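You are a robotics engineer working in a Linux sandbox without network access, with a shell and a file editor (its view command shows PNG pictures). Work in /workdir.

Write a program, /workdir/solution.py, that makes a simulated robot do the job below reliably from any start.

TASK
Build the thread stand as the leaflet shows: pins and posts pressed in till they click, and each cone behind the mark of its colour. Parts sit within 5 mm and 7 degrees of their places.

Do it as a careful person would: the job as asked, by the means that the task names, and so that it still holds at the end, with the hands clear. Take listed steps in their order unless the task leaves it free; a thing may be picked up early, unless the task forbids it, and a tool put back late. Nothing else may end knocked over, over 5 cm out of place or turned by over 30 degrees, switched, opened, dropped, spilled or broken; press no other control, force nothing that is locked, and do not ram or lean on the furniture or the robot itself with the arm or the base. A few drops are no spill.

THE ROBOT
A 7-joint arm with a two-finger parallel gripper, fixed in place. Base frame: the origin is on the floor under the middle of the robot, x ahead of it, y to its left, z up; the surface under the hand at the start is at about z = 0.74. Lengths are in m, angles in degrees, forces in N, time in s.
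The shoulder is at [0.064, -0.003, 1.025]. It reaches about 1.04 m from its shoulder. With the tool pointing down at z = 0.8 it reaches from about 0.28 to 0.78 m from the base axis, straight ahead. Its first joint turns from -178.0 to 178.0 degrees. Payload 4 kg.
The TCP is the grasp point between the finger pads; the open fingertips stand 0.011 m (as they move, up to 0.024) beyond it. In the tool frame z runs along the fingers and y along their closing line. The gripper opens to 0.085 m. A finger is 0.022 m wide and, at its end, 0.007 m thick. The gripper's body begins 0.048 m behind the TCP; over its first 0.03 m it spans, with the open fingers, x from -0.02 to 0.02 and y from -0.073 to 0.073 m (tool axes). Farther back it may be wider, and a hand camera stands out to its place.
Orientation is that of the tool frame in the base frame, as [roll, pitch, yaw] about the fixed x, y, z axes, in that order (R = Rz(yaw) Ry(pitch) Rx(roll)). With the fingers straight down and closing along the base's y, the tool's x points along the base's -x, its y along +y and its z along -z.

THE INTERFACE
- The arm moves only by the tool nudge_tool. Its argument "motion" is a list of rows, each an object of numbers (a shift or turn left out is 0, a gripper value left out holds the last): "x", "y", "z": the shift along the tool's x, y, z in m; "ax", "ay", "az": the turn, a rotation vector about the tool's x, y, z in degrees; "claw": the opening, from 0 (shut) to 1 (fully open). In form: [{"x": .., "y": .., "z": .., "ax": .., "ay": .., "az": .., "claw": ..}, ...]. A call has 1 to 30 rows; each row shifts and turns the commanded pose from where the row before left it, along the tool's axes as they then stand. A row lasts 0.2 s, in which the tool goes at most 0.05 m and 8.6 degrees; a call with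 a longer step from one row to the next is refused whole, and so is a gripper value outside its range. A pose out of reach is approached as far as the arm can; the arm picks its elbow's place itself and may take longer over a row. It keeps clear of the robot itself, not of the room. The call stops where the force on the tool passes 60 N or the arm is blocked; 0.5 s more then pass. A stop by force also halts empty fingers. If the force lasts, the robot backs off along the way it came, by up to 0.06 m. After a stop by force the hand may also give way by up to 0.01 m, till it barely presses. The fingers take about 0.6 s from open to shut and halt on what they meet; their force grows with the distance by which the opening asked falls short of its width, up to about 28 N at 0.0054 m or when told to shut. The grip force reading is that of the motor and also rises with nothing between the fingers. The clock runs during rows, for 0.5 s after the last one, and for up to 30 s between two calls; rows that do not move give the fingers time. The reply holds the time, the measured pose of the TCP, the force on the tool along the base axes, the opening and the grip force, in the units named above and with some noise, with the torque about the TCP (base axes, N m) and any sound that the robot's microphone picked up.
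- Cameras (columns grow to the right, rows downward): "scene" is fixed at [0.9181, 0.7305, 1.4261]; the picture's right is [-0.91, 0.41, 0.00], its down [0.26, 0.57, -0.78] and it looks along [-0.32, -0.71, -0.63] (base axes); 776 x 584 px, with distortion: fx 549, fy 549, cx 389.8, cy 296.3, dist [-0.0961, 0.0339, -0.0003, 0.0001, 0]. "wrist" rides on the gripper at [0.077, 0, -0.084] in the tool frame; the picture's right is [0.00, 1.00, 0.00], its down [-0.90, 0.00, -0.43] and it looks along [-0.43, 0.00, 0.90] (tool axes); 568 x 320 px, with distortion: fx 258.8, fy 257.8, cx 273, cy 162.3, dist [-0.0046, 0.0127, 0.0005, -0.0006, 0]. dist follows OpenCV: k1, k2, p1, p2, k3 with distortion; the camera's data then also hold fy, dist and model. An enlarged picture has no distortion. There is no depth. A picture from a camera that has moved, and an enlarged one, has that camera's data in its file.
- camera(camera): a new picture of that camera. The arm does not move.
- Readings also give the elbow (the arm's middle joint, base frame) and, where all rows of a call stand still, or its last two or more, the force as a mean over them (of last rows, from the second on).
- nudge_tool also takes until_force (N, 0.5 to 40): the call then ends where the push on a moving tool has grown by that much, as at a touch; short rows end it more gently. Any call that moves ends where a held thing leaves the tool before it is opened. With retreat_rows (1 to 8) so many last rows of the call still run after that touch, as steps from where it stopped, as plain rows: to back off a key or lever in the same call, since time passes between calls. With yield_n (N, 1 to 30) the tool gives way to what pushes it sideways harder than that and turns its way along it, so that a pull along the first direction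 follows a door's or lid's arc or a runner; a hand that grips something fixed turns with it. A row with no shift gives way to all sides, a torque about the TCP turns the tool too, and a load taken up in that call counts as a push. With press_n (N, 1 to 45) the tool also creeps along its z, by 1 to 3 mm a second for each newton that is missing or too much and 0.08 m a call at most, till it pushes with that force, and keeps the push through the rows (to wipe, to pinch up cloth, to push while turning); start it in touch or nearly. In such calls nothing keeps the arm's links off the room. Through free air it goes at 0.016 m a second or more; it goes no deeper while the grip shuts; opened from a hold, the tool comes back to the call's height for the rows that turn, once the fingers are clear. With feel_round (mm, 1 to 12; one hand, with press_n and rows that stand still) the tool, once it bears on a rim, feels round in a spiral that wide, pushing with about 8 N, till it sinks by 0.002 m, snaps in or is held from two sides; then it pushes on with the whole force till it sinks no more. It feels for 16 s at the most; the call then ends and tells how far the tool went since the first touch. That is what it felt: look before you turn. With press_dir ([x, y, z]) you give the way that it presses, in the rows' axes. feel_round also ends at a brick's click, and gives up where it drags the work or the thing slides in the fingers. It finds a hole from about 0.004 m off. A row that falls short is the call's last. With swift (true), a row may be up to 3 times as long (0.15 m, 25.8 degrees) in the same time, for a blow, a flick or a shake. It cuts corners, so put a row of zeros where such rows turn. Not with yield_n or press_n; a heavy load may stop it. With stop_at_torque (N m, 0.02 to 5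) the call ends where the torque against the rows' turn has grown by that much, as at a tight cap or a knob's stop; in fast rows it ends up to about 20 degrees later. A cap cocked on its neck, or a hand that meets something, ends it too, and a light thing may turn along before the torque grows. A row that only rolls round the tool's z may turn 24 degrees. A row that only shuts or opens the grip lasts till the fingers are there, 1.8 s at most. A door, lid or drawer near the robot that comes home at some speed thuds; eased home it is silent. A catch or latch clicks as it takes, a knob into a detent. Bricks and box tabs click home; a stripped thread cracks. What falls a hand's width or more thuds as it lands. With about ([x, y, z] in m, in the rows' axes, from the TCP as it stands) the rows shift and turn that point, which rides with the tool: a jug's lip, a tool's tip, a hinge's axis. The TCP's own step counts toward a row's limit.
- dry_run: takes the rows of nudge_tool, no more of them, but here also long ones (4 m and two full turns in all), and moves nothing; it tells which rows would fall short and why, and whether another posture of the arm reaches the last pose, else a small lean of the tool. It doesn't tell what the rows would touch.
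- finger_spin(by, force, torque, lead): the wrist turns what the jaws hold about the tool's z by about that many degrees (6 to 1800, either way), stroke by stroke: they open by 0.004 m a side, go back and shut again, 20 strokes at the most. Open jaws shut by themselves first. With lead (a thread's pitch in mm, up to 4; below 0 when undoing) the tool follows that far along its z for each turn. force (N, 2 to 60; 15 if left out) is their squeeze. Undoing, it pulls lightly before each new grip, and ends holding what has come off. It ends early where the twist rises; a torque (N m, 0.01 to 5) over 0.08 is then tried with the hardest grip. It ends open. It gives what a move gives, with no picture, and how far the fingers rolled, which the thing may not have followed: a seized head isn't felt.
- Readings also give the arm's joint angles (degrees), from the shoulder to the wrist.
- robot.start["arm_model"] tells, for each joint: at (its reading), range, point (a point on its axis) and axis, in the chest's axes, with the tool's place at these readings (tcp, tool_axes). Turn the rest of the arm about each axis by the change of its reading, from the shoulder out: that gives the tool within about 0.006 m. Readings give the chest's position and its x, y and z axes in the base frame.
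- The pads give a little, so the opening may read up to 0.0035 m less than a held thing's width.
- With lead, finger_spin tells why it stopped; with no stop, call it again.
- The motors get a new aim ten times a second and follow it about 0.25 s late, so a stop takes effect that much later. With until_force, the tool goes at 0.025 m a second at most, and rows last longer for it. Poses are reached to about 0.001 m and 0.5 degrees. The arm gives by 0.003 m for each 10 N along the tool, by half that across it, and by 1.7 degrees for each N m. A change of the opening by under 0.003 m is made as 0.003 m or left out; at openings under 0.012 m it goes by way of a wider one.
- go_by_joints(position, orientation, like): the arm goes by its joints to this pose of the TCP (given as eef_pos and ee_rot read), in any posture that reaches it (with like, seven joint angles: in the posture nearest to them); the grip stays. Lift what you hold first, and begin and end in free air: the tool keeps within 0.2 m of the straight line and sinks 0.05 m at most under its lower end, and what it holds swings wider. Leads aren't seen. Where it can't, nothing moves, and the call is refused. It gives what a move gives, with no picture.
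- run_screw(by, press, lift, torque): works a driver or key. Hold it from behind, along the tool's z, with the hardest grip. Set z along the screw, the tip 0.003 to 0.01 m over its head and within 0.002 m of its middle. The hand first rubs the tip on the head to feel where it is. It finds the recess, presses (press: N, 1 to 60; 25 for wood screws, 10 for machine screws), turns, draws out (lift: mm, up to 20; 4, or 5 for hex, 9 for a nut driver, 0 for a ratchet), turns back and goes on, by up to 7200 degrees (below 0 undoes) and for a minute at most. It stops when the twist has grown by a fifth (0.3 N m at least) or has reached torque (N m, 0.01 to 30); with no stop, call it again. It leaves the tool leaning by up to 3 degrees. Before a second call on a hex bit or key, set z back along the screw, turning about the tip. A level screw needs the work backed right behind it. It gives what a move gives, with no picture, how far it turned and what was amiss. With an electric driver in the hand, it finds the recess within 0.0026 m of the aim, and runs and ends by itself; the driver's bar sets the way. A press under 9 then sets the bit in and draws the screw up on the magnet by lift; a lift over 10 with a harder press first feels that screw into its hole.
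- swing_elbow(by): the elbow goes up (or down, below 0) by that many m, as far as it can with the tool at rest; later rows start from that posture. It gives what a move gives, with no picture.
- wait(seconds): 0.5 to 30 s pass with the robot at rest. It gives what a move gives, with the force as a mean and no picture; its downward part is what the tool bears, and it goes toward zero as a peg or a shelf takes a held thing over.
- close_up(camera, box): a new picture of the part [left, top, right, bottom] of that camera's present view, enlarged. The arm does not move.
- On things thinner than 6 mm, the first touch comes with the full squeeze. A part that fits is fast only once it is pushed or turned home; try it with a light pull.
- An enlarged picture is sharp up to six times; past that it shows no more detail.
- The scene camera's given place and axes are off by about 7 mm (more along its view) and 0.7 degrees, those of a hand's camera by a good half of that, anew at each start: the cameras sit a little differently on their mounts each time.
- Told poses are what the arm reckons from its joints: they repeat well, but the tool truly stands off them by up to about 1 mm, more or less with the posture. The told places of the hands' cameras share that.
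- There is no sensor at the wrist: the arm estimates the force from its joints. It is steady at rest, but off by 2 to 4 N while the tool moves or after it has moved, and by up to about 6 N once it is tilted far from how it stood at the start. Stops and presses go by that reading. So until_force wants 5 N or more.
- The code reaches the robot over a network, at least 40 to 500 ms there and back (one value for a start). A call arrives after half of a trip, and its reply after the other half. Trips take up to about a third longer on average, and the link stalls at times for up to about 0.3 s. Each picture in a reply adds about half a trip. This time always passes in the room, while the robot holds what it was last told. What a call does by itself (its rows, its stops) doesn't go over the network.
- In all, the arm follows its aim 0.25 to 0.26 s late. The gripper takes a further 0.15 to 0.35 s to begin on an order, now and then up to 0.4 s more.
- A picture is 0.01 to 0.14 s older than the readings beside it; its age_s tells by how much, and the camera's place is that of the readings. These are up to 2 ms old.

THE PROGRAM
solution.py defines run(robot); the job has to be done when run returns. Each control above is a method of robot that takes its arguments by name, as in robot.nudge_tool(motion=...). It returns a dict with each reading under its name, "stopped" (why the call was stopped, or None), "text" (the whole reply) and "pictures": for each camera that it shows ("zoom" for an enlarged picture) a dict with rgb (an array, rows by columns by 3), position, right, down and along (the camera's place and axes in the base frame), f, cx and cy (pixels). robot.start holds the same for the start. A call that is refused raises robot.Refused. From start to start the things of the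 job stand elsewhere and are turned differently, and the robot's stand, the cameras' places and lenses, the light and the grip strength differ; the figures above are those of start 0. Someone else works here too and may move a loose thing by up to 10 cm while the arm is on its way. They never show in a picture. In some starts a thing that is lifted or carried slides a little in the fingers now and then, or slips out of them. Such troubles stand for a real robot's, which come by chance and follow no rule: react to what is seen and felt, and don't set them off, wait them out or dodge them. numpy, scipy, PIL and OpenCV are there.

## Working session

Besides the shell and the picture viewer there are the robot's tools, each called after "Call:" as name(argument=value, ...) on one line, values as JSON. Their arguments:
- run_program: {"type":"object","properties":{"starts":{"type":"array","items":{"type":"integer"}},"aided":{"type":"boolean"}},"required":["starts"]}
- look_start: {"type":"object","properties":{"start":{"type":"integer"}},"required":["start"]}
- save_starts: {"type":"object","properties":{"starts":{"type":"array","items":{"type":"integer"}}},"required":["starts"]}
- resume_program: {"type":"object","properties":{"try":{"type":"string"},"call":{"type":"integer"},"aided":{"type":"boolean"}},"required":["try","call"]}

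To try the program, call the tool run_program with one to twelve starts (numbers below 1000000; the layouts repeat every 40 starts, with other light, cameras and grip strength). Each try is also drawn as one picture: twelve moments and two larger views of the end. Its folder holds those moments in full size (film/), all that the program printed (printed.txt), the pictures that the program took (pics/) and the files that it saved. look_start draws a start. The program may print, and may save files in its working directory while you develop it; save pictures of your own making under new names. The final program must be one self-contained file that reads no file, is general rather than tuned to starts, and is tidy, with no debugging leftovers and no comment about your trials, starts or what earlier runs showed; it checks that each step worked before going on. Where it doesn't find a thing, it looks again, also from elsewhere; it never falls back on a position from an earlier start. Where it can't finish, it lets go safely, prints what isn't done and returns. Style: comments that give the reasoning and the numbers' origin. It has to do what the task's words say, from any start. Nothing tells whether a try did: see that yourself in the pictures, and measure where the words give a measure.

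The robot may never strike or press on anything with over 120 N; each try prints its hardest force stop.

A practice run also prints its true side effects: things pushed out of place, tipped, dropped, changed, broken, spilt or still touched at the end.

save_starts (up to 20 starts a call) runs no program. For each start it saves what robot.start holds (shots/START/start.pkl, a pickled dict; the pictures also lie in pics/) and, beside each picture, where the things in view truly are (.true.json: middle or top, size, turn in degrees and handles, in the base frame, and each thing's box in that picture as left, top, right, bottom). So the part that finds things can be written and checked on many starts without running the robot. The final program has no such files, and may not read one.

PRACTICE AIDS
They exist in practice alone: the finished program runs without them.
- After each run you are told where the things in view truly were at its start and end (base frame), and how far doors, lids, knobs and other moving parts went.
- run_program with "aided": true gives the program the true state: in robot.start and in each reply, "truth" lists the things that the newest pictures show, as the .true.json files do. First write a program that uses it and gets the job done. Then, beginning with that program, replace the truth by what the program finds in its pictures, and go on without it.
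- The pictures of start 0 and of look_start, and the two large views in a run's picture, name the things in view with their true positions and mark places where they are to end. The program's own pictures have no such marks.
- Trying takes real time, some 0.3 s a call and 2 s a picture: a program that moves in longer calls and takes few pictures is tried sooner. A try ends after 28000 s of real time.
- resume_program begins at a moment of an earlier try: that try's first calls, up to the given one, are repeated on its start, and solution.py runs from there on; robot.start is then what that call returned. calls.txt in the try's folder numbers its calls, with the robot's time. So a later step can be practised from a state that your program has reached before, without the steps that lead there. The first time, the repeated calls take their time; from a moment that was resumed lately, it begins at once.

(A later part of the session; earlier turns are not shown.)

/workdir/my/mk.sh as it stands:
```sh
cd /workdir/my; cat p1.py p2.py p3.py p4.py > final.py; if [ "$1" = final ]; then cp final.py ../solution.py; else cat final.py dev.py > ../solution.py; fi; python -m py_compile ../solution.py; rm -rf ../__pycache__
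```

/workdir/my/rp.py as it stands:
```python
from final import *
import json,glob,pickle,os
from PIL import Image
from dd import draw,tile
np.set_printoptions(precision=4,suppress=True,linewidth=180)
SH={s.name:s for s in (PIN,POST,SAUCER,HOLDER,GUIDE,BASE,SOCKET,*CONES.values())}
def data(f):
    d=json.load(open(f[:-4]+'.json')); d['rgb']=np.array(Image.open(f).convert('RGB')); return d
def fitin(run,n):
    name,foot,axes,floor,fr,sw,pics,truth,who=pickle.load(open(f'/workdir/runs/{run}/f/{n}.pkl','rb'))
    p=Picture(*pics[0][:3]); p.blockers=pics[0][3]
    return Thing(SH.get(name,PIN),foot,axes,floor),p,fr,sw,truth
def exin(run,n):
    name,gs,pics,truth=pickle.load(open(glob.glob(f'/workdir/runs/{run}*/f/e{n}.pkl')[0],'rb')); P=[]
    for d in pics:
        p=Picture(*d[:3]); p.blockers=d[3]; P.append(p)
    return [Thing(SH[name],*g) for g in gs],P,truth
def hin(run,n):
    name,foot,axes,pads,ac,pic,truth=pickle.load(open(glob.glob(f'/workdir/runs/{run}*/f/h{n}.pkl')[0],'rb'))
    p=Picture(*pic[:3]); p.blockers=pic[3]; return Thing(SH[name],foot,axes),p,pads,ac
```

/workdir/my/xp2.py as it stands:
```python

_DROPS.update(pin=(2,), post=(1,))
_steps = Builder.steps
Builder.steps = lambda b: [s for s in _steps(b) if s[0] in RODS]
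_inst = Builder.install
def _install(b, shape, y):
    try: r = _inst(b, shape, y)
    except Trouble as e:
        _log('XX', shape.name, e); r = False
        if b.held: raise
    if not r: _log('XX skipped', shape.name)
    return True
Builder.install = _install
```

```bash
cd /workdir/my; cat p3.py; cat dev.py
```

```text
# ---------------------------------------------------------------- the arm

class Trouble(Exception):
    """A step did not go as planned."""


class Stuck(Trouble):
    """The arm did not get where it was sent."""


class Missing(Trouble):
    """No part of the kind is to be had."""


OPEN = 0.085


def fingertip(width):
    """How far the fingertips stand beyond the TCP: they swing on 57 mm links, from 24 mm shut to 11 mm open."""
    return 0.0245 - 0.0571 + np.sqrt(0.0571 ** 2 - (width / 2 - 0.005) ** 2)


def hand_balls(width):
    """The hand as balls (place in the tool frame, radius), from the task's figures and pictures of it."""
    tip, y, balls = fingertip(width), width / 2, []

    def add(start, end, radius, count):
        balls.extend([*p, radius] for p in np.linspace(start, end, count))

    for side in (1, -1):
        for x in (0.007, -0.007):
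            add([x, side * (y + 0.004), tip - 0.004], [x, side * (y + 0.004), tip - 0.036], 0.004, 6)    # pad
            add([x, side * (y + 0.023), tip - 0.046],
                [x, side * (0.046 + 0.23 * width), -0.07 - 0.2 * width], 0.008, 6)                      # outer link
            add([1.7 * x, side * (y + 0.008), tip - 0.046], [1.7 * x, side * 0.013, -0.075], 0.008, 6)   # inner link
        add([0, side * (y + 0.007), tip - 0.012], [0, side * (y + 0.012), tip - 0.04], 0.007, 4)        # finger
    add([0, -0.022, -0.068], [0, 0.022, -0.068], 0.02, 3)           # palm
    add([0, 0, -0.098], [0, 0, -0.135], 0.04, 3)                    # body
    add([0, 0, -0.16], [0, 0, -0.28], 0.046, 5)                     # wrist
    add([0, 0, -0.31], [0, 0, -0.31], 0.07, 1)
    add([0.085, 0, -0.099], [0.085, 0, -0.099], 0.023, 1)           # camera and its bracket
    add([0.05, 0, -0.105], [0.065, 0, -0.105], 0.011, 2)
    add([0.055, -0.03, -0.155], [0.055, 0.03, -0.155], 0.02, 4)
    add([-0.048, 0, -0.088], [-0.048, 0, -0.102], 0.02, 2)          # plug
    return np.array(balls)


def between(start, end, shares):
    """Poses on the straight way between two poses (place, axes)."""
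    spin = turn_vector(start[1].T @ end[1])
    return [(start[0] + (end[0] - start[0]) * s, start[1] @ turn(spin * s)) for s in shares]


def steps_for(start, end, step, degrees):
    return int(max(length(end[0] - start[0]) / step, length(turn_vector(start[1].T @ end[1])) / degrees)) + 1


class Arm:
    """Moves to poses in the base frame and takes pictures."""

    def __init__(self, robot):
        self.robot = robot
        self.holding = self.clicked = False
        self.mount, self.white = np.zeros(6), np.ones(3)
        self.read(robot.start)
        self.aim = self.place, self.axes
        self.lens = self.picture()
        self.lens_on_tool = self.axes.T @ (self.lens.eye - self.place), self.axes.T @ self.lens.axes
        model = robot.start['arm_model']
        shoulder, elbow, wrist = np.array(model['point'])[[1, 3, 5]]
        self.shoulder = np.array(robot.start['chest position']) + model['point'][0] + (shoulder - model['point'][0]) * UP
        self.upper_arm, self.forearm = length(elbow - shoulder), length(wrist - elbow)
        self.arm_length = self.upper_arm + self.forearm
        self.hand_length = length(wrist - model['tcp'])

    def call(self, control, **arguments):
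        try:
            return getattr(self.robot, control)(**arguments)
        except self.robot.Refused as refusal:
            raise Trouble(f'{control} was refused: {refusal}') from None

    def read(self, reply):
        self.place = np.array(reply['eef_pos'])
        self.axes = Rotation.from_euler('xyz', reply['ee_rot'], degrees=True).as_matrix()
        self.force, self.width, self.joints = np.array(reply['contact_force']), reply['width'], reply['joint angles']
        self.clicked |= any(word in row for row in reply['text'].splitlines() if row.startswith('heard')
                            for word in ('snap', 'click'))

    def spare_reach(self, place, axes):
        return self.arm_length - length(place - self.hand_length * axes[:, 2] - self.shoulder)

    def forearm_balls(self, place, axes):
        """The forearm as balls, from the wrist on, with the elbow straight up."""
        wrist = place - self.hand_length * axes[:, 2]
        span, back = length(self.shoulder - wrist), unit(self.shoulder - wrist)
        cosine = np.clip((span ** 2 + self.forearm ** 2 - self.upper_arm ** 2) / (2 * span * self.forearm), -1, 1)
        towards = cosine * back + np.sqrt(1 - cosine ** 2) * unit(UP - back[2] * back)
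        return np.c_[wrist + np.outer([0.08, 0.14, 0.2], towards), np.full(3, 0.05)]

    def joints_allow(self, place, axes):
        """The wrist bends by 117 degrees and rolls by 175 at most; some of both is kept in hand."""
        near, _, far = self.forearm_balls(place, axes)[:, :3]
        return (unit(near - far) @ axes[:, 2] > np.cos(np.radians(105))
                and abs(wrapped(yaw_of(axes) - bearing(place))) < 140)

    def move(self, place, axes=None, step=0.04, width=None, touch=None, loaded=False):
        """Goes straight to the pose. With `touch` (N) it stops at a touch and tells whether there was one."""
        goal = np.array(place, float), self.aim[1] if axes is None else axes
        count = int(1.5 * steps_for(self.aim, goal, step, 7) + 0.5)     # easing makes the middle rows 1.5 times longer
        shares = np.linspace(0, 1, count + 1)
        poses = between(self.aim, goal, shares if touch else shares ** 2 * (3 - 2 * shares))
        rows = []
        for (p0, a0), (p1, a1) in zip(poses, poses[1:]):
            values = map(float, [*(a0.T @ (p1 - p0)), *turn_vector(a0.T @ a1)])
            rows.append(dict(zip(('x', 'y', 'z', 'ax', 'ay', 'az'), values)))
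            if width is not None:
                rows[-1]['claw'] = min(width / OPEN, 1.0)
        for first in range(0, count, 30):
            reply = self.call('nudge_tool', motion=rows[first:first + 30], **({'until_force': touch} if touch else {}))
            self.read(reply)
            if reply['stopped']:
                break
        stopped = reply['stopped']
        if stopped:
            self.aim = self.place, self.axes
        elif loaded:
            self.aim = goal
        else:
            # Rows are relative, so the aim is reckoned; in free air the readings take out its drift.
            self.aim = between(goal, (self.place, self.axes), [0.4])[0]
        if self.holding and (self.width < self.holding - 0.006 or 'left the tool' in (stopped or '')):
            self.holding = False
            raise Trouble('it slipped out of the fingers')
        if not (touch or loaded) and (stopped or length(self.place - goal[0]) > 0.008):
            self.aim = self.place, self.axes
            raise Stuck('the arm did not get there: ' + (stopped or 'it fell short'))
        return bool(stopped)

    def settle(self, place, axes):
        """Goes to the pose and takes up the half millimetre by which the arm stops short."""
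        self.move(place, axes, step=0.015)
        for _ in range(3):
            if length((place - self.place)[:2]) < 0.0003 and length(turn_vector(axes.T @ self.axes)) < 0.2:
                break
            self.aim = self.place, self.axes
            self.move(place, axes, loaded=True)

    def grip(self, width):
        self.holding = False
        for _ in range(3):      # a stop by force halts the fingers too
            reply = self.call('nudge_tool', motion=[{'claw': min(width / OPEN, 1.0)}])
            self.read(reply)
            if not reply['stopped']:
                return
            self.aim = self.place, self.axes
        raise Trouble('the fingers are blocked')

    def unfold(self):
        """From any starting posture to one with the elbow up and every joint mid-range, high over the table."""
        self.move([*self.place[:2], max(self.place[2], 1.15)], width=OPEN, loaded=True)
        angles = Rotation.from_matrix(hand(0, 25)).as_euler('xyz', degrees=True)
        self.read(self.call('go_by_joints', position=[0.58, 0, 1.15], orientation=list(angles),
                            like=[0, 15, 0, 80, 0, 60, 0]))
        self.aim = self.place, self.axes

    def picture(self, box=None):
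        if box is None:
            data = self.call('camera', camera='wrist')['pictures']['wrist']
        else:
            data = self.call('close_up', camera='wrist', box=[int(round(v)) for v in box])['pictures']['zoom']
        picture, balls = Picture(data, self.mount, self.white), hand_balls(self.width)
        picture.blockers = np.c_[self.place + balls[:, :3] @ self.axes.T, balls[:, 3]]
        return picture

    def close_up(self, points, margin):
        """An enlarged picture that shows these points and `margin` around them."""
        self.lens.told = self.place + self.axes @ self.lens_on_tool[0], self.axes @ self.lens_on_tool[1]
        self.lens.remount(self.mount)
        points = np.atleast_2d(points)
        uv, pad = self.lens.pixel(points), margin * self.lens.scale(points)[:, None]
        size = np.array(self.lens.rgb.shape[1::-1])
        low, high = np.clip((uv - pad).min(0), 0, size), np.clip((uv + pad).max(0), 0, size)
        half = size / 2 * np.clip(((high - low) / size).max(), 1 / 6, 1)        # sharp up to six times
        middle = np.clip((low + high) / 2, half, size - half)
        return self.picture([*(middle - half), *(middle + half)])


# ======== DEV ONLY ========
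import pickle, time, traceback, os, sys
np.set_printoptions(precision=4, suppress=True, linewidth=200)
_L = open('log.txt', 'w'); _S = dict(n=0, truth=[], t=0, pic=0, calls=0)
def _log(*a): print('%5.0f c%d' % (_S['t'], _S['calls']), *a, file=_L, flush=True)
_SH = {'spool pin': PIN, 'tall post': POST, 'felted saucer': SAUCER, 'cone holder': HOLDER, 'thread guide': GUIDE, 'thread stand base': BASE, **{c + ' overlocker cone': s for c, s in CONES.items()}}
class _Spy:
    def __init__(s, r): s.r = r; s.start = r.start; s.Refused = r.Refused
    def __getattr__(s, k):
        def f(**a):
            due = _S.get('drop')
            if due is not None and k == 'nudge_tool' and not a.get('until_force') and _S['t'] + 0.2 * len(a['motion']) > due:
                n = max(int((due - _S['t']) / 0.2), 0); _S['drop'] = None; w = min((_S['b'].arm.width + 0.008) / OPEN, 1)
                rows = a['motion'][:n] + [dict(r, claw=w) for r in a['motion'][n:n + 3]]
                s.r.nudge_tool(motion=rows); o = dict(s.r.nudge_tool(motion=[{'claw': 0}]), stopped='INJECTED: the held thing left the tool'); _S['calls'] += 1
            else: o = getattr(s.r, k)(**a)
            _S['calls'] += 1
            _S['t'] = o.get('t', _S['t']); _S['truth'] = o.get('truth', _S['truth'])
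            _S['j'] = o.get('joint angles', _S.get('j'))
            for th in o.get('truth', []):
                key = th['name']; c = np.array(th['centre']); old = _S.setdefault('pos', {}).setdefault(key, [])
                if not any(length(c - q) < 0.008 for q in old):
                    old.append(c); b = _S.get('b')
                    if _S['calls'] > 25 and (key != 'thread stand base' or _S['calls'] > 37) and not (b and b.held and b.held.shape is _SH.get(key)) and key in _SH: _log('   ~moved', key, c, 'tilt', th['tilt'], 'tcp', b.arm.place if b else '')
            h = [l for l in o['text'].split('\n') if l.startswith('heard')]
            if (o.get('stopped') or h) and 'eef_pos' in o: _log('   .', 'touch' if 'changed by as much' in (o['stopped'] or '') else (o['stopped'] or '')[:90], h or '', o['eef_pos'], 'F', o['contact_force'], 'w', o['width'])
            return o
        return f
def _err(t):
    c = t.point(t.shape.height / 2 * UP)
    T = [k for k in _S['truth'] if _SH.get(k['name']) is t.shape]
    if not T: return ''
    k = min(T, key=lambda k: length(c - k['centre']))
    return 'err %s tilt %s' % (((c - k['centre']) * 1e3).round(1), k['tilt'])
_fit = fit
def fit(thing, pictures, freedoms, swept=2):
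    t, q = _fit(thing, pictures, freedoms, swept); who = sys._getframe(1).f_code.co_name
    if who not in ('find_mount', 'measure_fallen', 'near', 'measure_in_hand') and sys._getframe(2).f_code.co_name not in ('find_mount', '<dictcomp>'):
        _S['n'] += 1
        _log(' f%d' % _S['n'], who, t.shape.name, 'q %.2f' % q, t.foot, 'd', ((t.top - thing.top) * 1e3).round(1), 'lean %.1f' % t.lean, _err(t))
        p = pictures[-1]; im = np.ascontiguousarray(np.clip(p.rgb, 0, 255).astype(np.uint8)[:, :, ::-1])
        for u in p.outline(t)[1]: cv2.circle(im, tuple(int(v * 16) for v in u), 10, (255, 0, 255), -1, cv2.LINE_AA, 4)
        os.makedirs('f', exist_ok=True); cv2.imwrite('f/%d.jpg' % _S['n'], im)
        pickle.dump((thing.shape.name, thing.foot, thing.axes, thing.floor, np.array(freedoms), swept, [(p.data, p.mount_, p.white_, p.blockers) for p in pictures[-1:]], _S['truth'], who), open('f/%d.pkl' % _S['n'], 'wb'))
    return t, q
_pi = Picture.__init__
def _pinit(s, data, mount=np.zeros(6), white=np.ones(3)): _pi(s, data, mount, white); s.data, s.mount_, s.white_ = data, mount, white
Picture.__init__ = _pinit
def _wrap(name, show=lambda b, r: ''):
    f = getattr(Builder, name)
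    def g(b, *a, **k):
        t0 = time.process_time(); _S['b'] = b
        try: r = f(b, *a, **k)
        except Trouble as e:
            if not getattr(e, 'seen', 0): _log('!!', name, e, b.arm.place, _S['j']); e.seen = 1
            raise
        _log(name, *[getattr(x, 'name', x) for x in a if not callable(x) and not isinstance(x, (Picture, Thing))][:2], show(b, r), 'cpu %.1f' % (time.process_time() - t0)); return r
    setattr(Builder, name, g)
_wrap('install', lambda b, r: _S['j']); _wrap('calibrate', lambda b, r: (b.arm.mount, b.marks, b.leaflet.foot)); _wrap('draw_base_near', lambda b, r: b.base.foot)
_wrap('survey', lambda b, r: ' '.join('%s(%.0f,%.0f)' % (t.shape.name[:3], *t.foot[:2] * 1e3) for t in b.loose))
_wrap('take', lambda b, r: '%s yaw %.0f t0 %.0f w %.4f %s' % (b.ready, yaw_of(b.arm.axes), np.degrees(np.arctan2(b.held.axes[0, 2], -b.held.axes[2, 2])), b.arm.width, _S['j'])); _wrap('put_down', lambda b, r: (r.middle, round(r.lean), round(yaw_of(b.arm.axes)), _S['j'])); _wrap('look_for', lambda b, r: r and r.middle)
_mh = measure_in_hand
def measure_in_hand(t, p, pads, ac):
    s, q = _mh(t, p, pads, ac); _S['n'] += 1; d = (s.point(t.local(pads)) - pads) @ np.c_[np.cross(ac, UP), ac, UP] * 1e3; tw = np.degrees(np.arccos(min(1, s.axes[:, 2] @ t.axes[:, 2])))
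    _log(' h%d' % _S['n'], 'held', t.shape.name, 'q %.2f' % q, d.round(1), 'twist %.1f' % tw, '~slid' if length(d) > 3.5 or q < .5 else '', _err(s))
    pickle.dump((t.shape.name, t.foot, t.axes, pads, ac, (p.data, p.mount_, p.white_, p.blockers), _S['truth']), open('f/h%d.pkl' % _S['n'], 'wb'))
    im = np.ascontiguousarray(np.clip(p.rgb, 0, 255).astype(np.uint8)[:, :, ::-1])
    for u in p.outline(s)[1]: cv2.circle(im, tuple(int(v * 16) for v in u), 10, (255, 0, 255), -1, cv2.LINE_AA, 4)
    cv2.imwrite('f/%d.jpg' % _S['n'], im)
    return s, q
_ex = Builder.examine; _mf = measure_fallen
def measure_fallen(g, pictures):
    t, q = _mf(g, pictures); _S['ex'].append((q, t, pictures)); return t, q
def _examine(b, guesses):
    _S['ex'] = []; r = _ex(b, guesses); pictures = _S['ex'][-1][2]; _S['n'] += 1
    q, t, _ = max(_S['ex'][len(guesses):] or _S['ex'], key=lambda e: e[0])
    _log(' e%d' % _S['n'], 'examine', t.shape.name, bool(r), ' '.join('%.2f' % e[0] for e in _S['ex'][len(guesses):] or _S['ex']), len(pictures), t.middle, 'lean %.0f' % t.lean, _err(t))
    pickle.dump((t.shape.name, [(g.foot, g.axes) for g in guesses], [(p.data, p.mount_, p.white_, p.blockers) for p in pictures], _S['truth']), open('f/e%d.pkl' % _S['n'], 'wb'))
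    return r
Builder.examine = _examine
_wrap('gauge', lambda b, r: '~slid %s' % b.held.foot); _wrap('insert', lambda b, r: 'yaw %.0f %s' % (bearing(b.arm.axes[:, 0]), _err(b.carried())))
_grip = Arm.grip; _DROPS = {}; _RNG = np.random.default_rng()
def _g(arm, width):
    _grip(arm, width); b = _S.get('b'); _S['drop'] = None
    if width == 0 and b and b.to_do:
        name = b.to_do[0][0].name.split()[-1]; c = _S.setdefault('cnt', {}); c[name] = c.get(name, 0) + 1
        if c[name] in _DROPS.get(name, ()): _S['drop'] = _S['t'] + _RNG.uniform(1.0, 7.0)
Arm.grip = _g
_print = print
def print(*a, **k):
    if k or a[0][:3] in ('The', 'Sto', 'Tra'): _print(*a, **k)
_run = run
def run(robot):
    try: _run(_Spy(robot))
    except Exception: traceback.print_exc(file=_L); _L.flush(); print(traceback.format_exc()[-500:])
```

```bash
cd /workdir/my; cat p1.py
```

```text
"""Builds the thread stand: pins, saucers, holders, cones, posts and the guide, in the leaflet's order.

Everything is found with the wrist camera, whose mount is first calibrated on the holes of the base.
Parts are spotted by colour and then measured by fitting their outlines to enlarged pictures: before
each grasp, again in the hand together with their seat, and once more after they are let go.
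Lengths are in m (tables of shapes in mm), angles in degrees, forces in N.
"""
import itertools

import cv2
import numpy as np
from scipy.ndimage import maximum_filter
from scipy.optimize import least_squares
from scipy.spatial.transform import Rotation

MM = 0.001
X, Y, UP = np.eye(3)

TABLE = 0.740                   # from the task
BOARD = TABLE + 0.008           # top of the two boards that the parts come on
DECK = TABLE + 0.022            # top of the base
ROD_FOOT = DECK - 0.014         # the base's holes are 14 mm deep


# ---------------------------------------------------------------- geometry

def turn(vector):
    return Rotation.from_rotvec(vector, degrees=True).as_matrix()


def turn_vector(matrix):
    return Rotation.from_matrix(matrix).as_rotvec(degrees=True)


def length(v):
    return np.linalg.norm(v, axis=-1)


def unit(v):
    return v / np.maximum(length(v), 1e-12)[..., None]


def bearing(v):
    return np.degrees(np.arctan2(v[1], v[0]))


def wrapped(angle):
    return (angle + 180) % 360 - 180


def yaw_of(axes):
    """The yaw of tool axes, as `hand` takes it."""
    return wrapped(bearing(axes[:, 1]) + 90)


def hand(yaw, tilt):
    """Tool axes with the camera towards `yaw` and the wrist leaning back from it by `tilt`."""
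    return turn(yaw * UP) @ turn(-tilt * Y) @ np.diag([1.0, -1.0, -1.0])


# ---------------------------------------------------------------- the parts

HUE = 2                         # the sign of an edge at which the colour changes, as it doesn't at a shadow's


def circle(x, y, z, r, sign, count=32):
    """Edge points as rows of (place, tangent, sign). Sign: 1 bright inside, -1 dark inside, 0 either, or HUE."""
    a = np.arange(count) * 2 * np.pi / count
    c, s, one = np.cos(a), np.sin(a), np.ones(count)
    return np.c_[x + r * c, y + r * s, z * one, -s, c, 0 * one, sign * one]


def line(start, end, sign, count):
    """Edge points along a line whose inside is to its left."""
    start, end = np.array(start), np.array(end)
    places = np.linspace(start, end, 2 * count + 1)[1::2]
    return np.c_[places, np.tile([*unit(end - start), sign], (count, 1))]


class Round:
    """A turned part: its profile as (height, radius), the rings that show as (height, radius, sign),
    the radii of those that show only on its underside, and the sign of its flanks."""

    def __init__(self, name, profile, rings, underside=(), flanks=0):
        self.name, self.flanks = name, flanks
        self.h, self.r = np.array(profile, float).T * MM
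        self.height = self.h[-1]
        self.rings = np.vstack([circle(0, 0, h * MM, r * MM, sign) for h, r, sign in rings])
        self.underside = [circle(0, 0, 0, r * MM, 0) for r in underside]
        heights = np.linspace(0, self.height, int(self.height / 0.008) + 2)
        self.spine = np.c_[0 * heights, 0 * heights, heights]

    def distance(self, p):
        """Distance of points in the part's frame from its surface, below 0 inside."""
        out = length(p[..., :2]) - np.interp(p[..., 2], self.h, self.r)
        beyond = np.maximum(-p[..., 2], p[..., 2] - self.height)
        return np.where((out > 0) & (beyond > 0), np.hypot(out, beyond), np.maximum(out, beyond))

    def balls(self):
        """Balls that trace the surface, as rows of (place, radius)."""
        rims = [circle(0, 0, h, np.interp(h, self.h, self.r) - 0.003, 0, 12)[:, :3] for h in self.spine[:, 2]]
        places = self.spine if self.r.max() < 0.006 else np.vstack(rims)
        places = np.c_[places[:, :2], np.clip(places[:, 2], 0.004, self.height - 0.004)]
        return np.c_[places, np.full(len(places), 0.004)]

    def edges(self, eye):
        """The rings and the flanks' silhouettes that show from `eye`."""
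        rows = np.vstack([self.rings] + (self.underside if eye[2] < 0 else []))
        side_on = abs(unit(eye - self.height / 2 * UP)[2]) < 0.5
        if side_on:     # rings are then mere lines, and the holes in its ends don't show
            rim = length(rows[:, :2]) > 0.6 * np.interp(rows[:, 2], self.h, self.r)
            rows = rows[rim][::2 if self.r.max() > 0.006 else 4] * [1, 1, 1, 1, 1, 1, 0]
        rows = [rows]
        for h0, h1, r0, r1 in zip(self.h, self.h[1:], self.r, self.r[1:]):
            # A sight line grazes a conical flank at this angle from the eye's side.
            cosine = (r0 + (r1 - r0) * (eye[2] - h0) / (h1 - h0)) / max(length(eye[:2]), 1e-6)
            if h1 - h0 > 0.008 and abs(cosine) < 0.95:
                for side in (1, -1):
                    out = turn((bearing(eye) + side * np.degrees(np.arccos(cosine))) * UP) @ X
                    ends = [r0 * out + h0 * UP, r1 * out + h1 * UP][::side]
                    seen = length(np.cross(ends[1] - ends[0], unit(eye - ends[0])))
                    rows.append(line(*ends, self.flanks, min(int(seen / 0.0015), 48 if side_on else 24)))
        rows = np.vstack(rows)
        rays = rows[:, None, :3] + unit(eye - rows[:, :3])[:, None] * np.geomspace(0.001, 0.2, 20)[:, None]
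        return rows[self.distance(rays).min(1) > -0.0001]


class Bar:
    """A flat part that is long along its y: its size, the size of its top, and edge points on that top."""

    def __init__(self, name, size, top, sign, details):
        self.name, self.size, self.details = name, np.array(size) * MM, np.vstack(details)
        self.height = self.size[2]
        x, y = np.array(top) * MM / 2
        corners = np.array([[x, -y, 0], [x, y, 0], [-x, y, 0], [-x, -y, 0]]) + self.height * UP
        self.sides = np.vstack([line(a, b, sign, int(length(b - a) / 0.008))
                                for a, b in zip(corners, np.roll(corners, -1, 0))])
        self.spine = np.linspace([0, -y, self.height / 2], [0, y, self.height / 2], 30)

    def distance(self, p):
        out = np.abs(p - self.height / 2 * UP) - self.size / 2
        return length(np.maximum(out, 0)) + np.minimum(out.max(-1), 0)

    def balls(self):
        half = self.height / 2
        return np.array([[*(p + s * (self.size[0] / 2 - half) * X), half] for p in self.spine for s in (1, -1)])

    def edges(self, eye):
        """A side whose wall shows is left out: there the wall's foot is the stronger edge."""
        facing = (np.cross(self.sides[:, 3:6], UP) * unit(eye - self.sides[:, :3])).sum(1)
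        return np.vstack([self.sides[facing < 0.03], self.details])


class Easel:
    """The leaflet on its easel, as a wedge that rises towards the robot from its lower edge."""
    name, height, slope = 'leaflet', 0.27, np.radians(62)

    def distance(self, p):
        face = p[..., 0] * np.sin(self.slope) + p[..., 2] * np.cos(self.slope)
        crest = np.hypot(np.maximum(p[..., 0] + self.height / np.tan(self.slope), 0), p[..., 2] - self.height)
        return np.maximum(np.where(p[..., 2] > self.height, crest, face), np.abs(p[..., 1]) - 0.31)


# All measured in calibrated enlarged pictures. The base's marks are on its +x side; its holes are
# 4 mm off the middle, away from them.
PIN_HOLES = (0.078, 0.0, -0.078)
POST_HOLES = (0.135, -0.135)
HOLE_ROW = -0.004
HOLES = {**{y: 4.5 for y in PIN_HOLES}, **{y: 5.5 for y in POST_HOLES}}       # radii
BASE = Bar('base', (90, 304, 22), (86, 300), 1,
           [circle(HOLE_ROW, y, 0.022, r * MM, -1, 16) for y, r in HOLES.items()]
           + [line([0.030, y + 0.016, 0.022], [0.030, y - 0.016, 0.022], -1, 6) for y in PIN_HOLES])
GUIDE = Bar('guide', (22, 292, 10), (22, 292), 0,
            [circle(0, y, 0.010, r * MM, 0, 16) for y in PIN_HOLES for r in (6, 2.8)]
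            + [circle(0, y, 0.010, 3.6 * MM, 0, 16) for y in POST_HOLES])
PIN = Round('pin', [(0, 2.5), (3, 4), (122, 4), (125, 2.5)], [(125, 2.5, 0), (122, 4, 0), (3, 4, 0)])
POST = Round('post', [(0, 3.5), (3, 5), (215, 5), (215.01, 3), (230, 3), (233, 1.5)],
             [(215, 5, -1), (215, 3, 1), (230, 3, 0), (233, 1.5, 1), (3, 5, 0)])
SAUCER = Round('saucer', [(0, 27), (9, 27), (9.01, 25.5), (11, 25.5)], [(11, 25.5, 1), (11, 4.6, 0), (9, 27, 0)],
               underside=(27, 4.6))
HOLDER = Round('holder', [(0, 17.5), (14, 17.5), (40, 13.5)], [(40, 13.5, 1), (40, 4.6, 0), (0, 17.5, 0)],
               underside=(4.6,))
CONES = {colour: Round(colour + ' cone', [(0, 23), (8, 23), (8.01, 26), (97, 19.5), (100, 13.5), (110, 12.5)],
                       [(110, 12.5, 0), (110, 9.5, -1), (97, 19.5, 0), (8.01, 26, 0)], underside=(23,), flanks=HUE)
         for colour in ('red', 'yellow', 'blue')}
SOCKET = Round('socket', [(0, 12), (22, 12)], [(22, 12, 0), (0, 12, 0)])
RODS = (PIN, POST)
WIDTHS = {PIN: 0.008, POST: 0.010, SAUCER: 0.054, HOLDER: 0.035, GUIDE: 0.022,       # between the pads
          **{cone: 0.045 for cone in CONES.values()}}


class Thing:
    """A shape at a place: the middle of its foot and its axes. Below `floor` it is hidden in something."""

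    def __init__(self, shape, foot, axes=np.eye(3), floor=0.0):
        self.shape, self.foot, self.axes, self.floor = shape, np.array(foot, float), axes, floor

    def point(self, local):
        return self.foot + np.asarray(local) @ self.axes.T

    def local(self, points):
        return (points - self.foot) @ self.axes

    def distance(self, points):
        return self.shape.distance(self.local(points))

    def balls(self):
        balls = self.shape.balls()
        return np.c_[self.point(balls[:, :3]), balls[:, 3]]

    @property
    def top(self):
        return self.point(self.shape.height * UP)

    @property
    def middle(self):
        return self.point(self.shape.height / 2 * UP)

    @property
    def lowest(self):
        balls = self.balls()
        return (balls[:, 2] - balls[:, 3]).min()

    @property
    def lean(self):
        return np.degrees(np.arccos(np.clip(self.axes[2, 2], -1, 1)))

    @property
    def lying(self):
        return 45 < self.lean < 135

    @property
    def flipped(self):
        return Thing(self.shape, self.top, self.axes @ turn(180 * X))

    def edges(self, eye):
        rows = self.shape.edges(self.local(eye))
        rows = rows[self.point(rows[:, :3])[:, 2] > self.floor]
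        return self.point(rows[:, :3]), rows[:, 3:6] @ self.axes.T, rows[:, 6]

    def moved(self, twist):
        """Shifted by twist[:3] and turned about its foot by twist[3:] (radians)."""
        return Thing(self.shape, self.foot + twist[:3], turn(np.degrees(twist[3:])) @ self.axes, self.floor)

    def shift(self, direction, sigma):
        """A freedom for `fit`: a shift that is likely to be about `sigma` long."""
        return np.r_[direction * sigma, 0, 0, 0]

    def swing(self, axis, sigma, pivot=None):
        """A freedom for `fit`: a turn about `pivot` that is likely to be about `sigma` wide."""
        spin = axis * np.radians(sigma)
        return np.r_[np.cross(spin, 0 * UP if pivot is None else self.foot - pivot), spin]


def centred(shape, middle, axes):
    return Thing(shape, middle - shape.height / 2 * axes[:, 2], axes)


# ---------------------------------------------------------------- pictures

class Picture:
    """A picture with its camera; `mount` corrects the camera's told place and axes, `white` its colours."""

    def __init__(self, data, mount=np.zeros(6), white=np.ones(3)):
        self.rgb = (data['rgb'] / white).astype(np.float32)
        self.log = np.log(self.rgb + 12)            # contrasts in it are the same in light and in shade
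        self.focal = np.array([data['f'], data.get('fy', data['f'])])
        self.centre = np.array([data['cx'], data['cy']])
        self.dist = data.get('dist', np.zeros(5))
        u, _, v = np.linalg.svd(np.array([data['right'], data['down'], data['along']]).T)
        self.told = np.array(data['position']), u @ v
        self.remount(mount)
        self.blockers = np.zeros((0, 4))            # balls (place, radius) that hide what is behind them

    def remount(self, mount):
        place, axes = self.told
        self.eye, self.axes = place + axes @ mount[:3], axes @ turn(np.degrees(mount[3:]))

    def pixel(self, points):
        d = (points - self.eye) @ self.axes
        q = d[..., :2] / np.maximum(d[..., 2:], 0.001)
        if np.any(self.dist):
            k1, k2, p1, p2, k3 = self.dist
            x, y = q[..., 0], q[..., 1]
            r = x * x + y * y
            gain = 1 + r * (k1 + r * (k2 + r * k3))
            q = np.stack([x * gain + 2 * p1 * x * y + p2 * (r + 2 * x * x),
                          y * gain + p1 * (r + 2 * y * y) + 2 * p2 * x * y], -1)
        return q * self.focal + self.centre

    def shows(self, points, margin=3):
        uv = self.pixel(points)
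        return np.all((uv > margin) & (uv < np.array(self.rgb.shape[1::-1]) - 1 - margin), -1)

    def scale(self, points):
        """Pixels per metre at these points."""
        return self.focal[0] / np.maximum((points - self.eye) @ self.axes[:, 2], 0.001)

    def hide_behind(self, things):
        self.blockers = np.vstack([self.blockers] + [t.balls() + [0, 0, 0, 0.002] for t in things])
        return self

    def hidden(self, points):
        centres, radii = self.blockers[:, :3] - self.eye, self.blockers[:, 3]
        along = unit(points - self.eye) @ centres.T
        in_line = length(centres) ** 2 - along ** 2 < radii ** 2
        return (in_line & (along > radii) & (along < length(points - self.eye)[:, None] - radii)).any(1)

    def outline(self, thing):
        """The thing's edge points in this picture: places, pixels, outward normals and signs."""
        places, tangents, signs = thing.edges(self.eye)
        keep = self.shows(places) & ~self.hidden(places)
        places, uv = places[keep], self.pixel(places[keep])
        along = unit(self.pixel(places + 1e-5 * tangents[keep]) - uv)
        return places, uv, along[:, ::-1] * [-1, 1], signs[keep]


def sample(image, uv):
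    uv = uv.astype(np.float32)
    return cv2.remap(image, uv[..., 0], uv[..., 1], cv2.INTER_LINEAR, borderMode=cv2.BORDER_REPLICATE)


def contrast(image, uv, normals, signs, blur):
    """How strong an edge with these normals and signs is at these pixels."""
    image = cv2.GaussianBlur(image, (0, 0), blur)
    step = sample(image, uv - blur * normals) - sample(image, uv + blur * normals)
    light = step.mean(-1)
    return np.select([signs == 0, signs == HUE], [length(step) / np.sqrt(3), length(step - light[..., None])], signs * light)


# ---------------------------------------------------------------- fitting outlines

def displacement(thing, places, twists):
    """How far each of the twists (rows) moves each of the places, to first order."""
    return twists[:, None, :3] + np.cross(twists[:, None, 3:], places - thing.foot)


def sweep(thing, pictures, freedoms):
    """Tries a grid over three sigmas of the freedoms; gives the amounts at the four peaks of edge under the outline."""
    outlines = [(picture, *picture.outline(thing)) for picture in pictures]
    outlines = [o for o in outlines if len(o[1])]
    if not outlines:
        return []
    travel = 6 * np.max([length(p.pixel(places + displacement(thing, places, freedoms)) - uv).max(1)
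                         for p, places, uv, _, _ in outlines], 0)
    pitch = max(1.5, (np.prod(travel + 1) / 6000) ** (1 / len(freedoms)))       # pixels between tries
    counts = [int(t / pitch) // 2 * 2 + 3 for t in travel]
    grid = np.array(list(itertools.product(*[np.linspace(-3, 3, count) for count in counts])))
    total = np.zeros(len(grid))
    for picture, places, _, normals, signs in outlines:
        uv = picture.pixel(places + displacement(thing, places, grid @ freedoms))
        total += np.tanh(contrast(picture.log, uv, normals, signs, max(1.0, pitch / 2)) / 0.15).sum(1)
    total *= 1 - 0.005 * (grid ** 2).sum(1)
    peaks = np.flatnonzero(total == maximum_filter(total.reshape(counts), 3).ravel())
    return list(grid[peaks[np.argsort(-total[peaks])[:4]]])


def nearest_edges(picture, uv, normals, signs, reach):
    """For each outline point, how far along its normal the best edge is (pixels) and how sure it is."""
    offsets = np.arange(-2 * np.ceil(reach) - 2, 2 * np.ceil(reach) + 2.1) / 2
    tries = uv + offsets[:, None, None] * normals
    steepness = contrast(picture.rgb, tries, normals, signs, 1.0)       # the log would shift a blurred edge
    strength = contrast(picture.log, tries[1:-1], normals, signs, 1.0)
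    before, middle, after = steepness[:-2], steepness[1:-1], steepness[2:]
    peaks = (middle >= before) & (middle > after) & (strength > 0.03)   # 3 % is above the grain
    sure = np.tanh(strength / 0.15) * peaks
    best = np.argmax(sure * np.exp(-(offsets[1:-1, None] / reach) ** 2), 0), np.arange(len(uv))
    fine = 0.25 * (before - after)[best] / np.minimum((before - 2 * middle + after)[best], -1e-6)
    return offsets[1:-1][best[0]] + np.clip(fine, -0.25, 0.25), sure[best]


def refine(thing, pictures, freedoms, amounts):
    """Draws the outline onto the edges near it; gives the amounts and the share of the outline that found an edge."""
    for reach in (6, 4, 3, 2, 2, 2):
        trial = thing.moved(amounts @ freedoms)
        slopes, misses, sure, slack = [], [], [], []
        for picture in pictures:
            places, uv, normals, signs = picture.outline(trial)
            if len(uv):
                nudged = picture.pixel(places + 0.01 * displacement(trial, places, freedoms))
                slopes.append(((nudged - uv) * normals).sum(-1).T / 0.01)
                miss, certainty = nearest_edges(picture, uv, normals, signs, reach)
                misses.append(miss)
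                sure.append(certainty)
                slack.append(0.6 + 0.00012 * picture.scale(places))     # grain, and 0.12 mm for the shapes
        if not slopes:
            return amounts, 0.0
        slopes, misses, sure, slack = map(np.concatenate, (slopes, misses, sure, slack))
        step = np.zeros(len(freedoms))
        for width in (reach / 2, 1, 0.5, 0.5):
            # Points count for a third, since neighbours err alike; far ones are another thing's edges.
            weights = sure / slack ** 2 / 3 / (1 + ((misses - slopes @ step) / (width * slack)) ** 2)
            weighted = slopes.T * weights
            step = np.linalg.solve(weighted @ slopes + np.eye(len(step)), weighted @ misses - amounts)
        amounts = amounts + step
    return amounts, np.mean((sure > 0) & (np.abs(misses - slopes @ step) < slack))


def fit(thing, pictures, freedoms, swept=2):
    """Moves the thing by its freedoms till its outline lies on edges; the first `swept` are searched widely.

    Rings and shadows make false peaks, so several starts are refined. Gives the moved thing and its share.
    """
    freedoms = np.array(freedoms)
    starts = [np.zeros(swept)] + sweep(thing, pictures, freedoms[:swept])
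    results = [refine(thing, pictures, freedoms, np.r_[start, np.zeros(len(freedoms) - swept)]) for start in starts]
    amounts, share = max(results, key=lambda result: result[1] - 0.004 * result[0] @ result[0])
    return thing.moved(amounts @ freedoms), share
```

```bash
cd /workdir/my; cat p2.py; cat d12.py
```

```text
# ---------------------------------------------------------------- spotting things by colour

CELL = 0.0015                   # of the plan views: about a pixel of a survey picture


def ramp(value, none, full):
    return np.clip((value - none) / (full - none), 0, 1)


def paint(picture, name):
    """How much each pixel looks like that paint, from 0 to 1.

    The ramps lie between the paints' log ratios of red and of blue to green (with the base taken as
    white), and their log brightness against the picture's median, which is the table's.
    """
    red, blue = picture.log[..., 0] - picture.log[..., 1], picture.log[..., 2] - picture.log[..., 1]
    light = picture.log.mean(2) - np.median(picture.log.mean(2))
    tests = {'white': [ramp(light, 0.15, 0.35), ramp(blue, -0.16, -0.08), ramp(np.abs(red), 0.2, 0.12)],
             'red': [ramp(red, 0.5, 0.7)],
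             'yellow': [ramp(blue, -0.42, -0.58), ramp(red, 0.45, 0.35), ramp(light, -0.8, -0.5)],
             'blue': [ramp(blue, 0.2, 0.35)],
             'green': [ramp(red, -0.1, -0.18), ramp(blue, -0.1, -0.18)],
             # The guide's gloss trades colour for brightness.
             'teal': [ramp(light / 2 - red, 0.16, 0.24), ramp(red, -0.02, -0.06), ramp(np.abs(blue), 0.18, 0.1)],
             'wood': [ramp(blue, -0.08, -0.14), ramp(blue, -0.7, -0.6), ramp(red, 0.0, 0.04), ramp(red, 0.55, 0.45)]}
    if name == 'copper':            # the sockets: only a little redder than the wood around them
        wood = cv2.erode(paint(picture, 'wood'), np.ones((3, 3)))
        around = cv2.GaussianBlur(red * wood, (0, 0), 12) / (cv2.GaussianBlur(wood, (0, 0), 12) + 1e-3)
        return wood * np.clip((red - around) / 0.15, -1, 1)
    if name == 'thin':              # bare rods and holes: unlike both sides 9 pixels (10 mm) off, which are alike
        log, scores = cv2.GaussianBlur(picture.log, (0, 0), 0.8), []
        for step in ((0, 9), (6, 6), (9, 0), (6, -6)):
            one, other = np.roll(log, step, (0, 1)), np.roll(log, np.negative(step), (0, 1))
            scores.append(np.minimum(length(log - one), length(log - other)) - length(one - other))
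        return ramp(np.max(scores, 0), 0.02, 0.35).astype(np.float32)
    return np.min(tests[name], 0).astype(np.float32)


def white_of(picture):
    """The colour of white in a picture of the base: that of its palest pixels."""
    pixels = picture.rgb.reshape(-1, 3)
    white = np.median(pixels[pixels.min(1) >= np.percentile(pixels.min(1), 95)], 0)
    return white / white.mean()


def grid(half):
    steps = np.arange(-round(half / CELL), round(half / CELL) + 1) * CELL
    return np.stack(np.meshgrid(steps, steps, [0.0], indexing='ij'), -1)[:, :, 0]


def band(inner, outer, towards=None):
    """A ring between two radii (mm), or its quarter towards a bearing."""
    places = grid(outer * MM) / MM
    ring = (length(places) >= inner) & (length(places) <= outer)
    return ring if towards is None else ring & (unit(places) @ turn(towards * UP) @ X > 0.7)


def strip(width, span, axes, rim=0):
    """A rectangle along the axes' y, or, with `rim`, a frame that wide and 4 mm outside it."""
    beyond = (np.abs(grid((span / 2 + width / 2 + rim + 4) * MM) @ axes)[..., :2] / MM - [width / 2, span / 2]).max(-1)
    return (beyond > 4) & (beyond <= 4 + rim) if rim else beyond <= 0


def spots(picture, image, z, patterns, least):
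    """Places at height z where the image is higher in a pattern's first mask than in all its others.

    Gives (place, index of the pattern), the clearest first.
    """
    middle = picture.eye + picture.axes[:, 2] * (z - picture.eye[2]) / picture.axes[2, 2]
    places = middle + grid(0.39)
    plan = sample(image, picture.pixel(places)) * picture.shows(places, 0).astype(np.float32)
    scores = []
    for masks in patterns:
        means = [cv2.filter2D(plan, -1, (m / m.sum()).astype(np.float32), borderType=cv2.BORDER_CONSTANT)
                 for m in masks]
        scores.append(means[0] - np.max(means[1:], 0))
    which, score = np.argmax(scores, 0), np.max(scores, 0) * picture.shows(places, 8)
    found = []
    while score.max() > least and len(found) < 8:
        best = np.unravel_index(score.argmax(), score.shape)
        found.append((places[best], which[best]))
        score[length(places - places[best]) < max(0.025, 0.4 * CELL * len(patterns[0][0]))] = 0
    return found


def on_level(thing, sigma):
    """The freedoms of a thing that stands on a level top."""
    turning = [thing.swing(UP, 1.5, thing.middle)] if isinstance(thing.shape, Bar) or thing.lying else []
    return [thing.shift(X, sigma), thing.shift(Y, sigma)] + turning


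# For each round part: its paint, the height (mm) that is looked at, the band of radii that shows the
# paint there, the bands that don't, and the least difference between them.
LOOKS = {**{cone: (colour, 99, [(15, 18.5), (0, 9)], 0.48) for colour, cone in CONES.items()},
         SAUCER: ('green', 11, [(7, 23), (30, 35)], 0.55),
         HOLDER: ('white', 40, [(6, 11), (0, 2.5), (22, 27)], 0.62),
         SOCKET: ('copper', 14, [(0, 12)] + [(17, 24, a) for a in range(0, 360, 45)], 0.15)}


def covered(picture, things):
    """The pixels that these things fill, with a margin of 4 pixels."""
    mask = np.zeros(picture.rgb.shape[:2], np.uint8)
    for thing in things:
        uv = picture.pixel(thing.balls()[:, :3])
        hull = cv2.convexHull(np.clip(uv, -5000, 5000).astype(np.int32))
        cv2.fillConvexPoly(mask, hull, 1)
        cv2.polylines(mask, [hull], True, 1, 8)
    return mask > 0


def find_standing(picture, shape, others):
    """The round things of this shape that stand in the picture, apart from the known `others`."""
    colour, height, bands, least = LOOKS[shape]
    image = paint(picture, colour) * ~covered(picture, others)
    found = spots(picture, image, BOARD + height * MM, [[band(*b) for b in bands]], least)
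    return [Thing(shape, place - height * MM * UP) for place, _ in found]


# How each part shows from above when it has fallen: a paint, the width and length (mm) of the patch that
# has it, and the angles between its axis and the vertical that go with that look.
FALLEN = {PIN: [('thin', 6, 120, [90])],
          POST: [('thin', 7, 220, [90])],
          SAUCER: [('green', 36, 36, [0]), ('thin', 6, 6, [180])],
          HOLDER: [('white', 26, 32, [90, 0, 180]), ('thin', 6, 6, [0, 180])],
          GUIDE: [('teal', 18, 280, [0])],
          **{cone: [(colour, 40, 84, [90, 0])] for colour, cone in CONES.items()}}


def changes(picture, before):
    """How much each pixel has changed since an earlier picture from the same place, from 0 to 1."""
    now, then = (cv2.GaussianBlur(p.log, (0, 0), 0.8) for p in (picture, before))
    now = now - np.median(now - then, (0, 1))
    near = np.ones((3, 3))          # the arm comes back to about a pixel
    excess = np.maximum(now - cv2.dilate(then, near), cv2.erode(then, near) - now).max(2)
    return cv2.dilate(ramp(excess, 0.04, 0.12), np.ones((5, 5)))


def find_fallen(picture, before, shape, others):
    """New patches that may be a fallen part of this shape; for each, the ways in which it may lie there."""
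    new = changes(picture, before) * ~covered(picture, others)
    for colour, width, span, leans in FALLEN[shape]:
        headings = [turn(a * UP) for a in range(-90, 90, 1 + 300 // span)]     # 3 mm apart at the ends
        patterns = [[strip(width, span, axes), strip(width, span, axes, rim=5)] for axes in headings]
        ways = range(0, 360, 45 if shape is HOLDER else 180)
        z = BOARD + min(WIDTHS[shape], shape.height) / 2 - 0.004
        for place, which in spots(picture, paint(picture, colour) * new, z, patterns, 0.25)[:3]:
            yield [centred(shape, place, headings[which] @ turn(way * UP) @ turn(lean * X))
                   for lean in leans for way in (ways if lean == 90 else [0])]


def measure_fallen(guess, pictures):
    """The pose near a rough guess that fits the pictures, and its share.

    The first picture, from above, gives the place and the heading; the others then give height and slope.
    """
    sight = unit(guess.middle - pictures[0].eye)
    across = unit(np.cross(sight, guess.axes[:, 2 if guess.lying else 1]))
    along = np.cross(sight, across)
    half = length(guess.balls()[:, :3] - guess.middle).max()
    spin = np.degrees(0.004 / half)
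    part, _ = fit(guess, pictures[:1], [guess.shift(across, 0.0045), guess.swing(sight, spin, guess.middle),
                                        guess.shift(along, 0.004)], swept=2 if half > 0.1 else 3)
    along = part.axes[:, 2] if part.lying else along
    part, _ = fit(part, pictures[:1], [part.shift(along, 0.1 * half), part.shift(across, 0.001)], swept=1)
    for wide in (1, 0, 0.3):        # heights and slopes are searched, then the place, then the first again
        slopes = [part.swing(axis, max(8 * wide, 1), part.middle) for axis in (across, along)]
        shifts = [part.shift(across, 0.0015), part.shift(along, 0.002)]
        part, share = fit(part, pictures, [part.shift(sight, max(0.012 * wide, 0.003)),
                                           *(slopes + shifts if wide else shifts + slopes),
                                           part.swing(sight, spin, part.middle)], swept=3)
    # What would be sunk in the table, or is mostly hidden, is some other thing's shadow.
    in_sight = np.mean([np.mean(~picture.hidden(part.edges(picture.eye)[0])) for picture in pictures])
    return part, share * min(in_sight / 0.6, 1) * (len(pictures) == 1 or part.lowest > TABLE - 0.005)


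def measure_in_hand(part, picture, pads, across):
    """A held part as the picture shows it, and its share; `across` is the closing line of the pads at `pads`.

    It may have slid out of the fingers a little, or a knock may have turned it between them. Dark parts
    show poorly in the hand, so either must fit clearly better than that it has stayed.
    """
    ahead = np.cross(across, UP)

    def near(guess):
        return fit(guess, [picture], [guess.shift(way, 0.0007) for way in (UP, ahead, across)] + [
            guess.swing(across, 0.5, pads), guess.swing(ahead, 0.1, pads),
            guess.swing(UP, 0.5 if part.shape is GUIDE else 0.01)], swept=3)

    best, low = near(part), part.moved(part.shift(UP, -0.01))
    for guess, wide in ((low, [low.shift(UP, 0.006), low.shift(ahead, 0.002), low.shift(across, 0.0006)]),
                        (part, [part.shift(UP, 0.007), part.swing(across, 5, pads), part.shift(across, 0.0006)])):
        other = near(fit(guess, [picture], wide + [guess.shift(ahead, 0.001), guess.swing(across, 1, pads)], swept=3)[0])
        best = other if other[1] > best[1] + 0.07 else best
    return best


def find_bar(picture, shape, colour, z):
    """The base or the guide with its foot at height z, its +x side away from the robot; None if not seen."""
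    width, span, _ = shape.size / MM
    headings = [turn(a * UP) for a in range(-90, 90, 3)]
    patterns = [[strip(width - 4, span, axes), strip(width, span, axes, rim=8)] for axes in headings]
    for place, which in spots(picture, paint(picture, colour), z + shape.height, patterns, 0.4)[:1]:
        thing = Thing(shape, place - shape.height * UP, headings[which])
        thing, share = fit(thing, [picture], on_level(thing, 0.004), swept=3)
        if share > 0.4 and picture.shows(thing.point(shape.spine)).all():
            return thing
    return None


def find_leaflet(picture, base):
    """The leaflet's lower edge: the sharpest step from dark to pale on the way from the base to the robot."""
    xs = np.arange(base.foot[0] - 0.07, 0.3, -0.002)
    places = np.stack(np.meshgrid(xs, np.linspace(-0.05, 0.05, 21), [TABLE], indexing='ij'), -1)[:, :, 0]
    light = np.median(sample(picture.log, picture.pixel(places)).mean(2), 1)
    steps = [light[i:i + 8].mean() - light[max(i - 25, 0):i].max() for i in range(1, len(xs) - 8)]
    return Thing(Easel(), [xs[1 + np.argmax(steps)] + 0.004, 0, TABLE])


def read_marks(picture, base):
    """Which pin hole has which colour in front of it; empty if three marks aren't on the base's +x side."""
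    places = base.point([[[0.036, y + along, BASE.height] for along in np.linspace(-0.01, 0.01, 9)] for y in PIN_HOLES])
    shares = {colour: sample(paint(picture, colour), picture.pixel(places)).mean(1) for colour in CONES}
    marks = {PIN_HOLES[share.argmax()]: colour for colour, share in shares.items() if share.max() > 0.4}
    return marks if len(marks) == len(CONES) else {}


def find_hole(picture, base, y):
    """The middle of the mouth of one of the base's holes; None if it isn't seen."""
    radius = HOLES[y]
    mouth = Thing(Round('hole', [(0, radius), (0.01, radius)], [(0.01, radius, -1)]),
                  base.point([HOLE_ROW, y, BASE.height]))
    sight = mouth.foot - picture.eye
    # Blur and glare change the hole's apparent size, so it may slide along the line of sight in the fit.
    seen, share = fit(mouth, [picture], on_level(mouth, 0.001) + [mouth.shift(sight, 0.1)])
    ray = seen.foot - picture.eye
    return picture.eye + ray * sight[2] / ray[2] if share > 0.65 else None


def find_mount(pictures, base):
    """How the camera truly sits on the hand: so that all the pictures agree on where the base's holes are."""
    sightings = []
    for picture in pictures:
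        seen, _ = fit(base, [picture], on_level(base, 0.004) + [base.shift(UP, 0.005)], swept=4)
        mouths = {y: find_hole(picture, seen, y) for y in HOLES}
        sightings += [(picture, y, picture.pixel(mouth)) for y, mouth in mouths.items() if mouth is not None]
    if len(sightings) < 3 * len(pictures):
        return None

    def misses(unknowns):
        mount, (x, y, spin) = unknowns[:6], unknowns[6:]
        moved = base.moved(np.array([x, y, 0, 0, 0, spin]))
        for picture in pictures:
            picture.remount(mount)
        pixels = [p.pixel(moved.point([HOLE_ROW, y, BASE.height])) - uv for p, y, uv in sightings]
        # The task gives the mount to about 4 mm, more along the view, and 0.4 degrees; holes show to 0.2 pixels.
        return np.r_[np.ravel(pixels) / 0.2, mount[:3] / [0.004, 0.004, 0.007], mount[3:] / np.radians(0.4)]

    result = least_squares(misses, np.zeros(9), x_scale=MM, loss='soft_l1', f_scale=2)
    return result.x[:6] if np.median(np.abs(result.fun)) < 2 else None
from rp import *
from multiprocessing import Pool
import sys
L=pickle.load(open('exl.pkl','rb'))+[('022_start200',n,'yellow cone',True,([.615,.203,.771],94)) for n in (103,104,113)]
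if sys.argv[1:]: L=[l for l in L if l[2].split()[-1] in sys.argv[1:]]
def one(l):
    G,P,tr=exin(l[0],l[1]); R=sorted((measure_fallen(g,P) for g in G),key=lambda r:-r[1]); t,q=R[0]
    q2=next((r[1] for r in R if r[0].axes[:,2]@t.axes[:,2]<.9),0)
    return (l[2],l[3],'%s:%d %.2f'%(l[0][-3:],l[1],q)+('(%.2f) e%.0f,%.0f,%.0f l%.0f/%d'%(q2,*(t.middle-l[4][0])*1e3,t.lean,l[4][1]) if l[3] else ' z%.0f'%((t.lowest-TABLE)*1e3)))
R=sorted(Pool().map(one,L))
for k,g in itertools.groupby(R,lambda r:r[:2]): print(*k,'; '.join(r[2] for r in g))
```

```bash
cd /workdir/my; sh mk.sh; time python d12.py; head -5 rp.py; cat xp2.py >> ../solution.py; python smoke.py
```

```text
guide True 136:725 0.84(0.00) e0,1,0 l2/0; 137:839 0.93(0.00) e0,-0,0 l2/180
holder False 137:102 0.22 z12; 137:106 0.00 z-16; 137:107 0.29 z9; 137:109 0.30 z-2; 137:110 0.00 z-22; 137:128 0.28 z-2; 137:152 0.37 z-4; 137:176 0.22 z-5; 137:206 0.25 z-1; 137:236 0.47 z-2; 137:242 0.39 z-5
holder True 136:121 0.89(0.00) e-1,1,0 l0/0; 136:138 0.90(0.00) e-1,1,0 l0/0; 137:101 0.78(0.26) e-1,-1,0 l98/98; 137:198 0.62(0.34) e-1,-1,1 l98/98
pin False 138:51 0.47 z2
pin True 138:50 0.54(0.54) e1,-0,-1 l92/90
post False 136:222 0.52 z16; 136:353 0.36 z21; 136:498 0.37 z-0; 136:701 0.44 z21; 137:291 0.52 z-4; 137:292 0.58 z4; 137:429 0.43 z22; 137:482 0.52 z-4; 137:560 0.43 z22; 137:575 0.25 z28; 137:621 0.42 z22; 137:705 0.42 z21; 137:776 0.00 z-9
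post True 136:211 0.69(0.00) e-1,1,-1 l87/87; 137:290 0.71(0.70) e-0,-0,-0 l93/93; 137:523 0.82(0.75) e-1,1,-1 l87/93; 137:629 0.76(0.76) e-0,-0,-0 l93/93
red cone True 136:151 0.88(0.41) e-1,0,-1 l94/94; 136:162 0.76(0.00) e-1,1,-1 l94/94; 137:268 0.87(0.42) e-0,-0,-1 l94/94
saucer True 136:72 0.80(0.00) e-0,2,1 l0/0; 136:88 0.86(0.00) e-0,1,1 l11/11; 136:97 0.74(0.00) e-1,1,1 l1/0; 137:68 0.90(0.00) e0,-1,0 l0/0; 137:80 0.89(0.00) e-0,-1,0 l0/0
yellow cone True 200:103 0.55(0.34) e1,-1,2 l94/94; 200:104 0.77(0.39) e-0,0,2 l95/94; 200:113 0.67(0.40) e-0,1,2 l95/94
from final import *
import json,glob,pickle,os
from PIL import Image
from dd import draw,tile
np.set_printoptions(precision=4,suppress=True,linewidth=180)
Stopped, because the base was not found. Not in place: everything.
real	3m26.169s
user	6m38.108s
sys	0m7.632s
```

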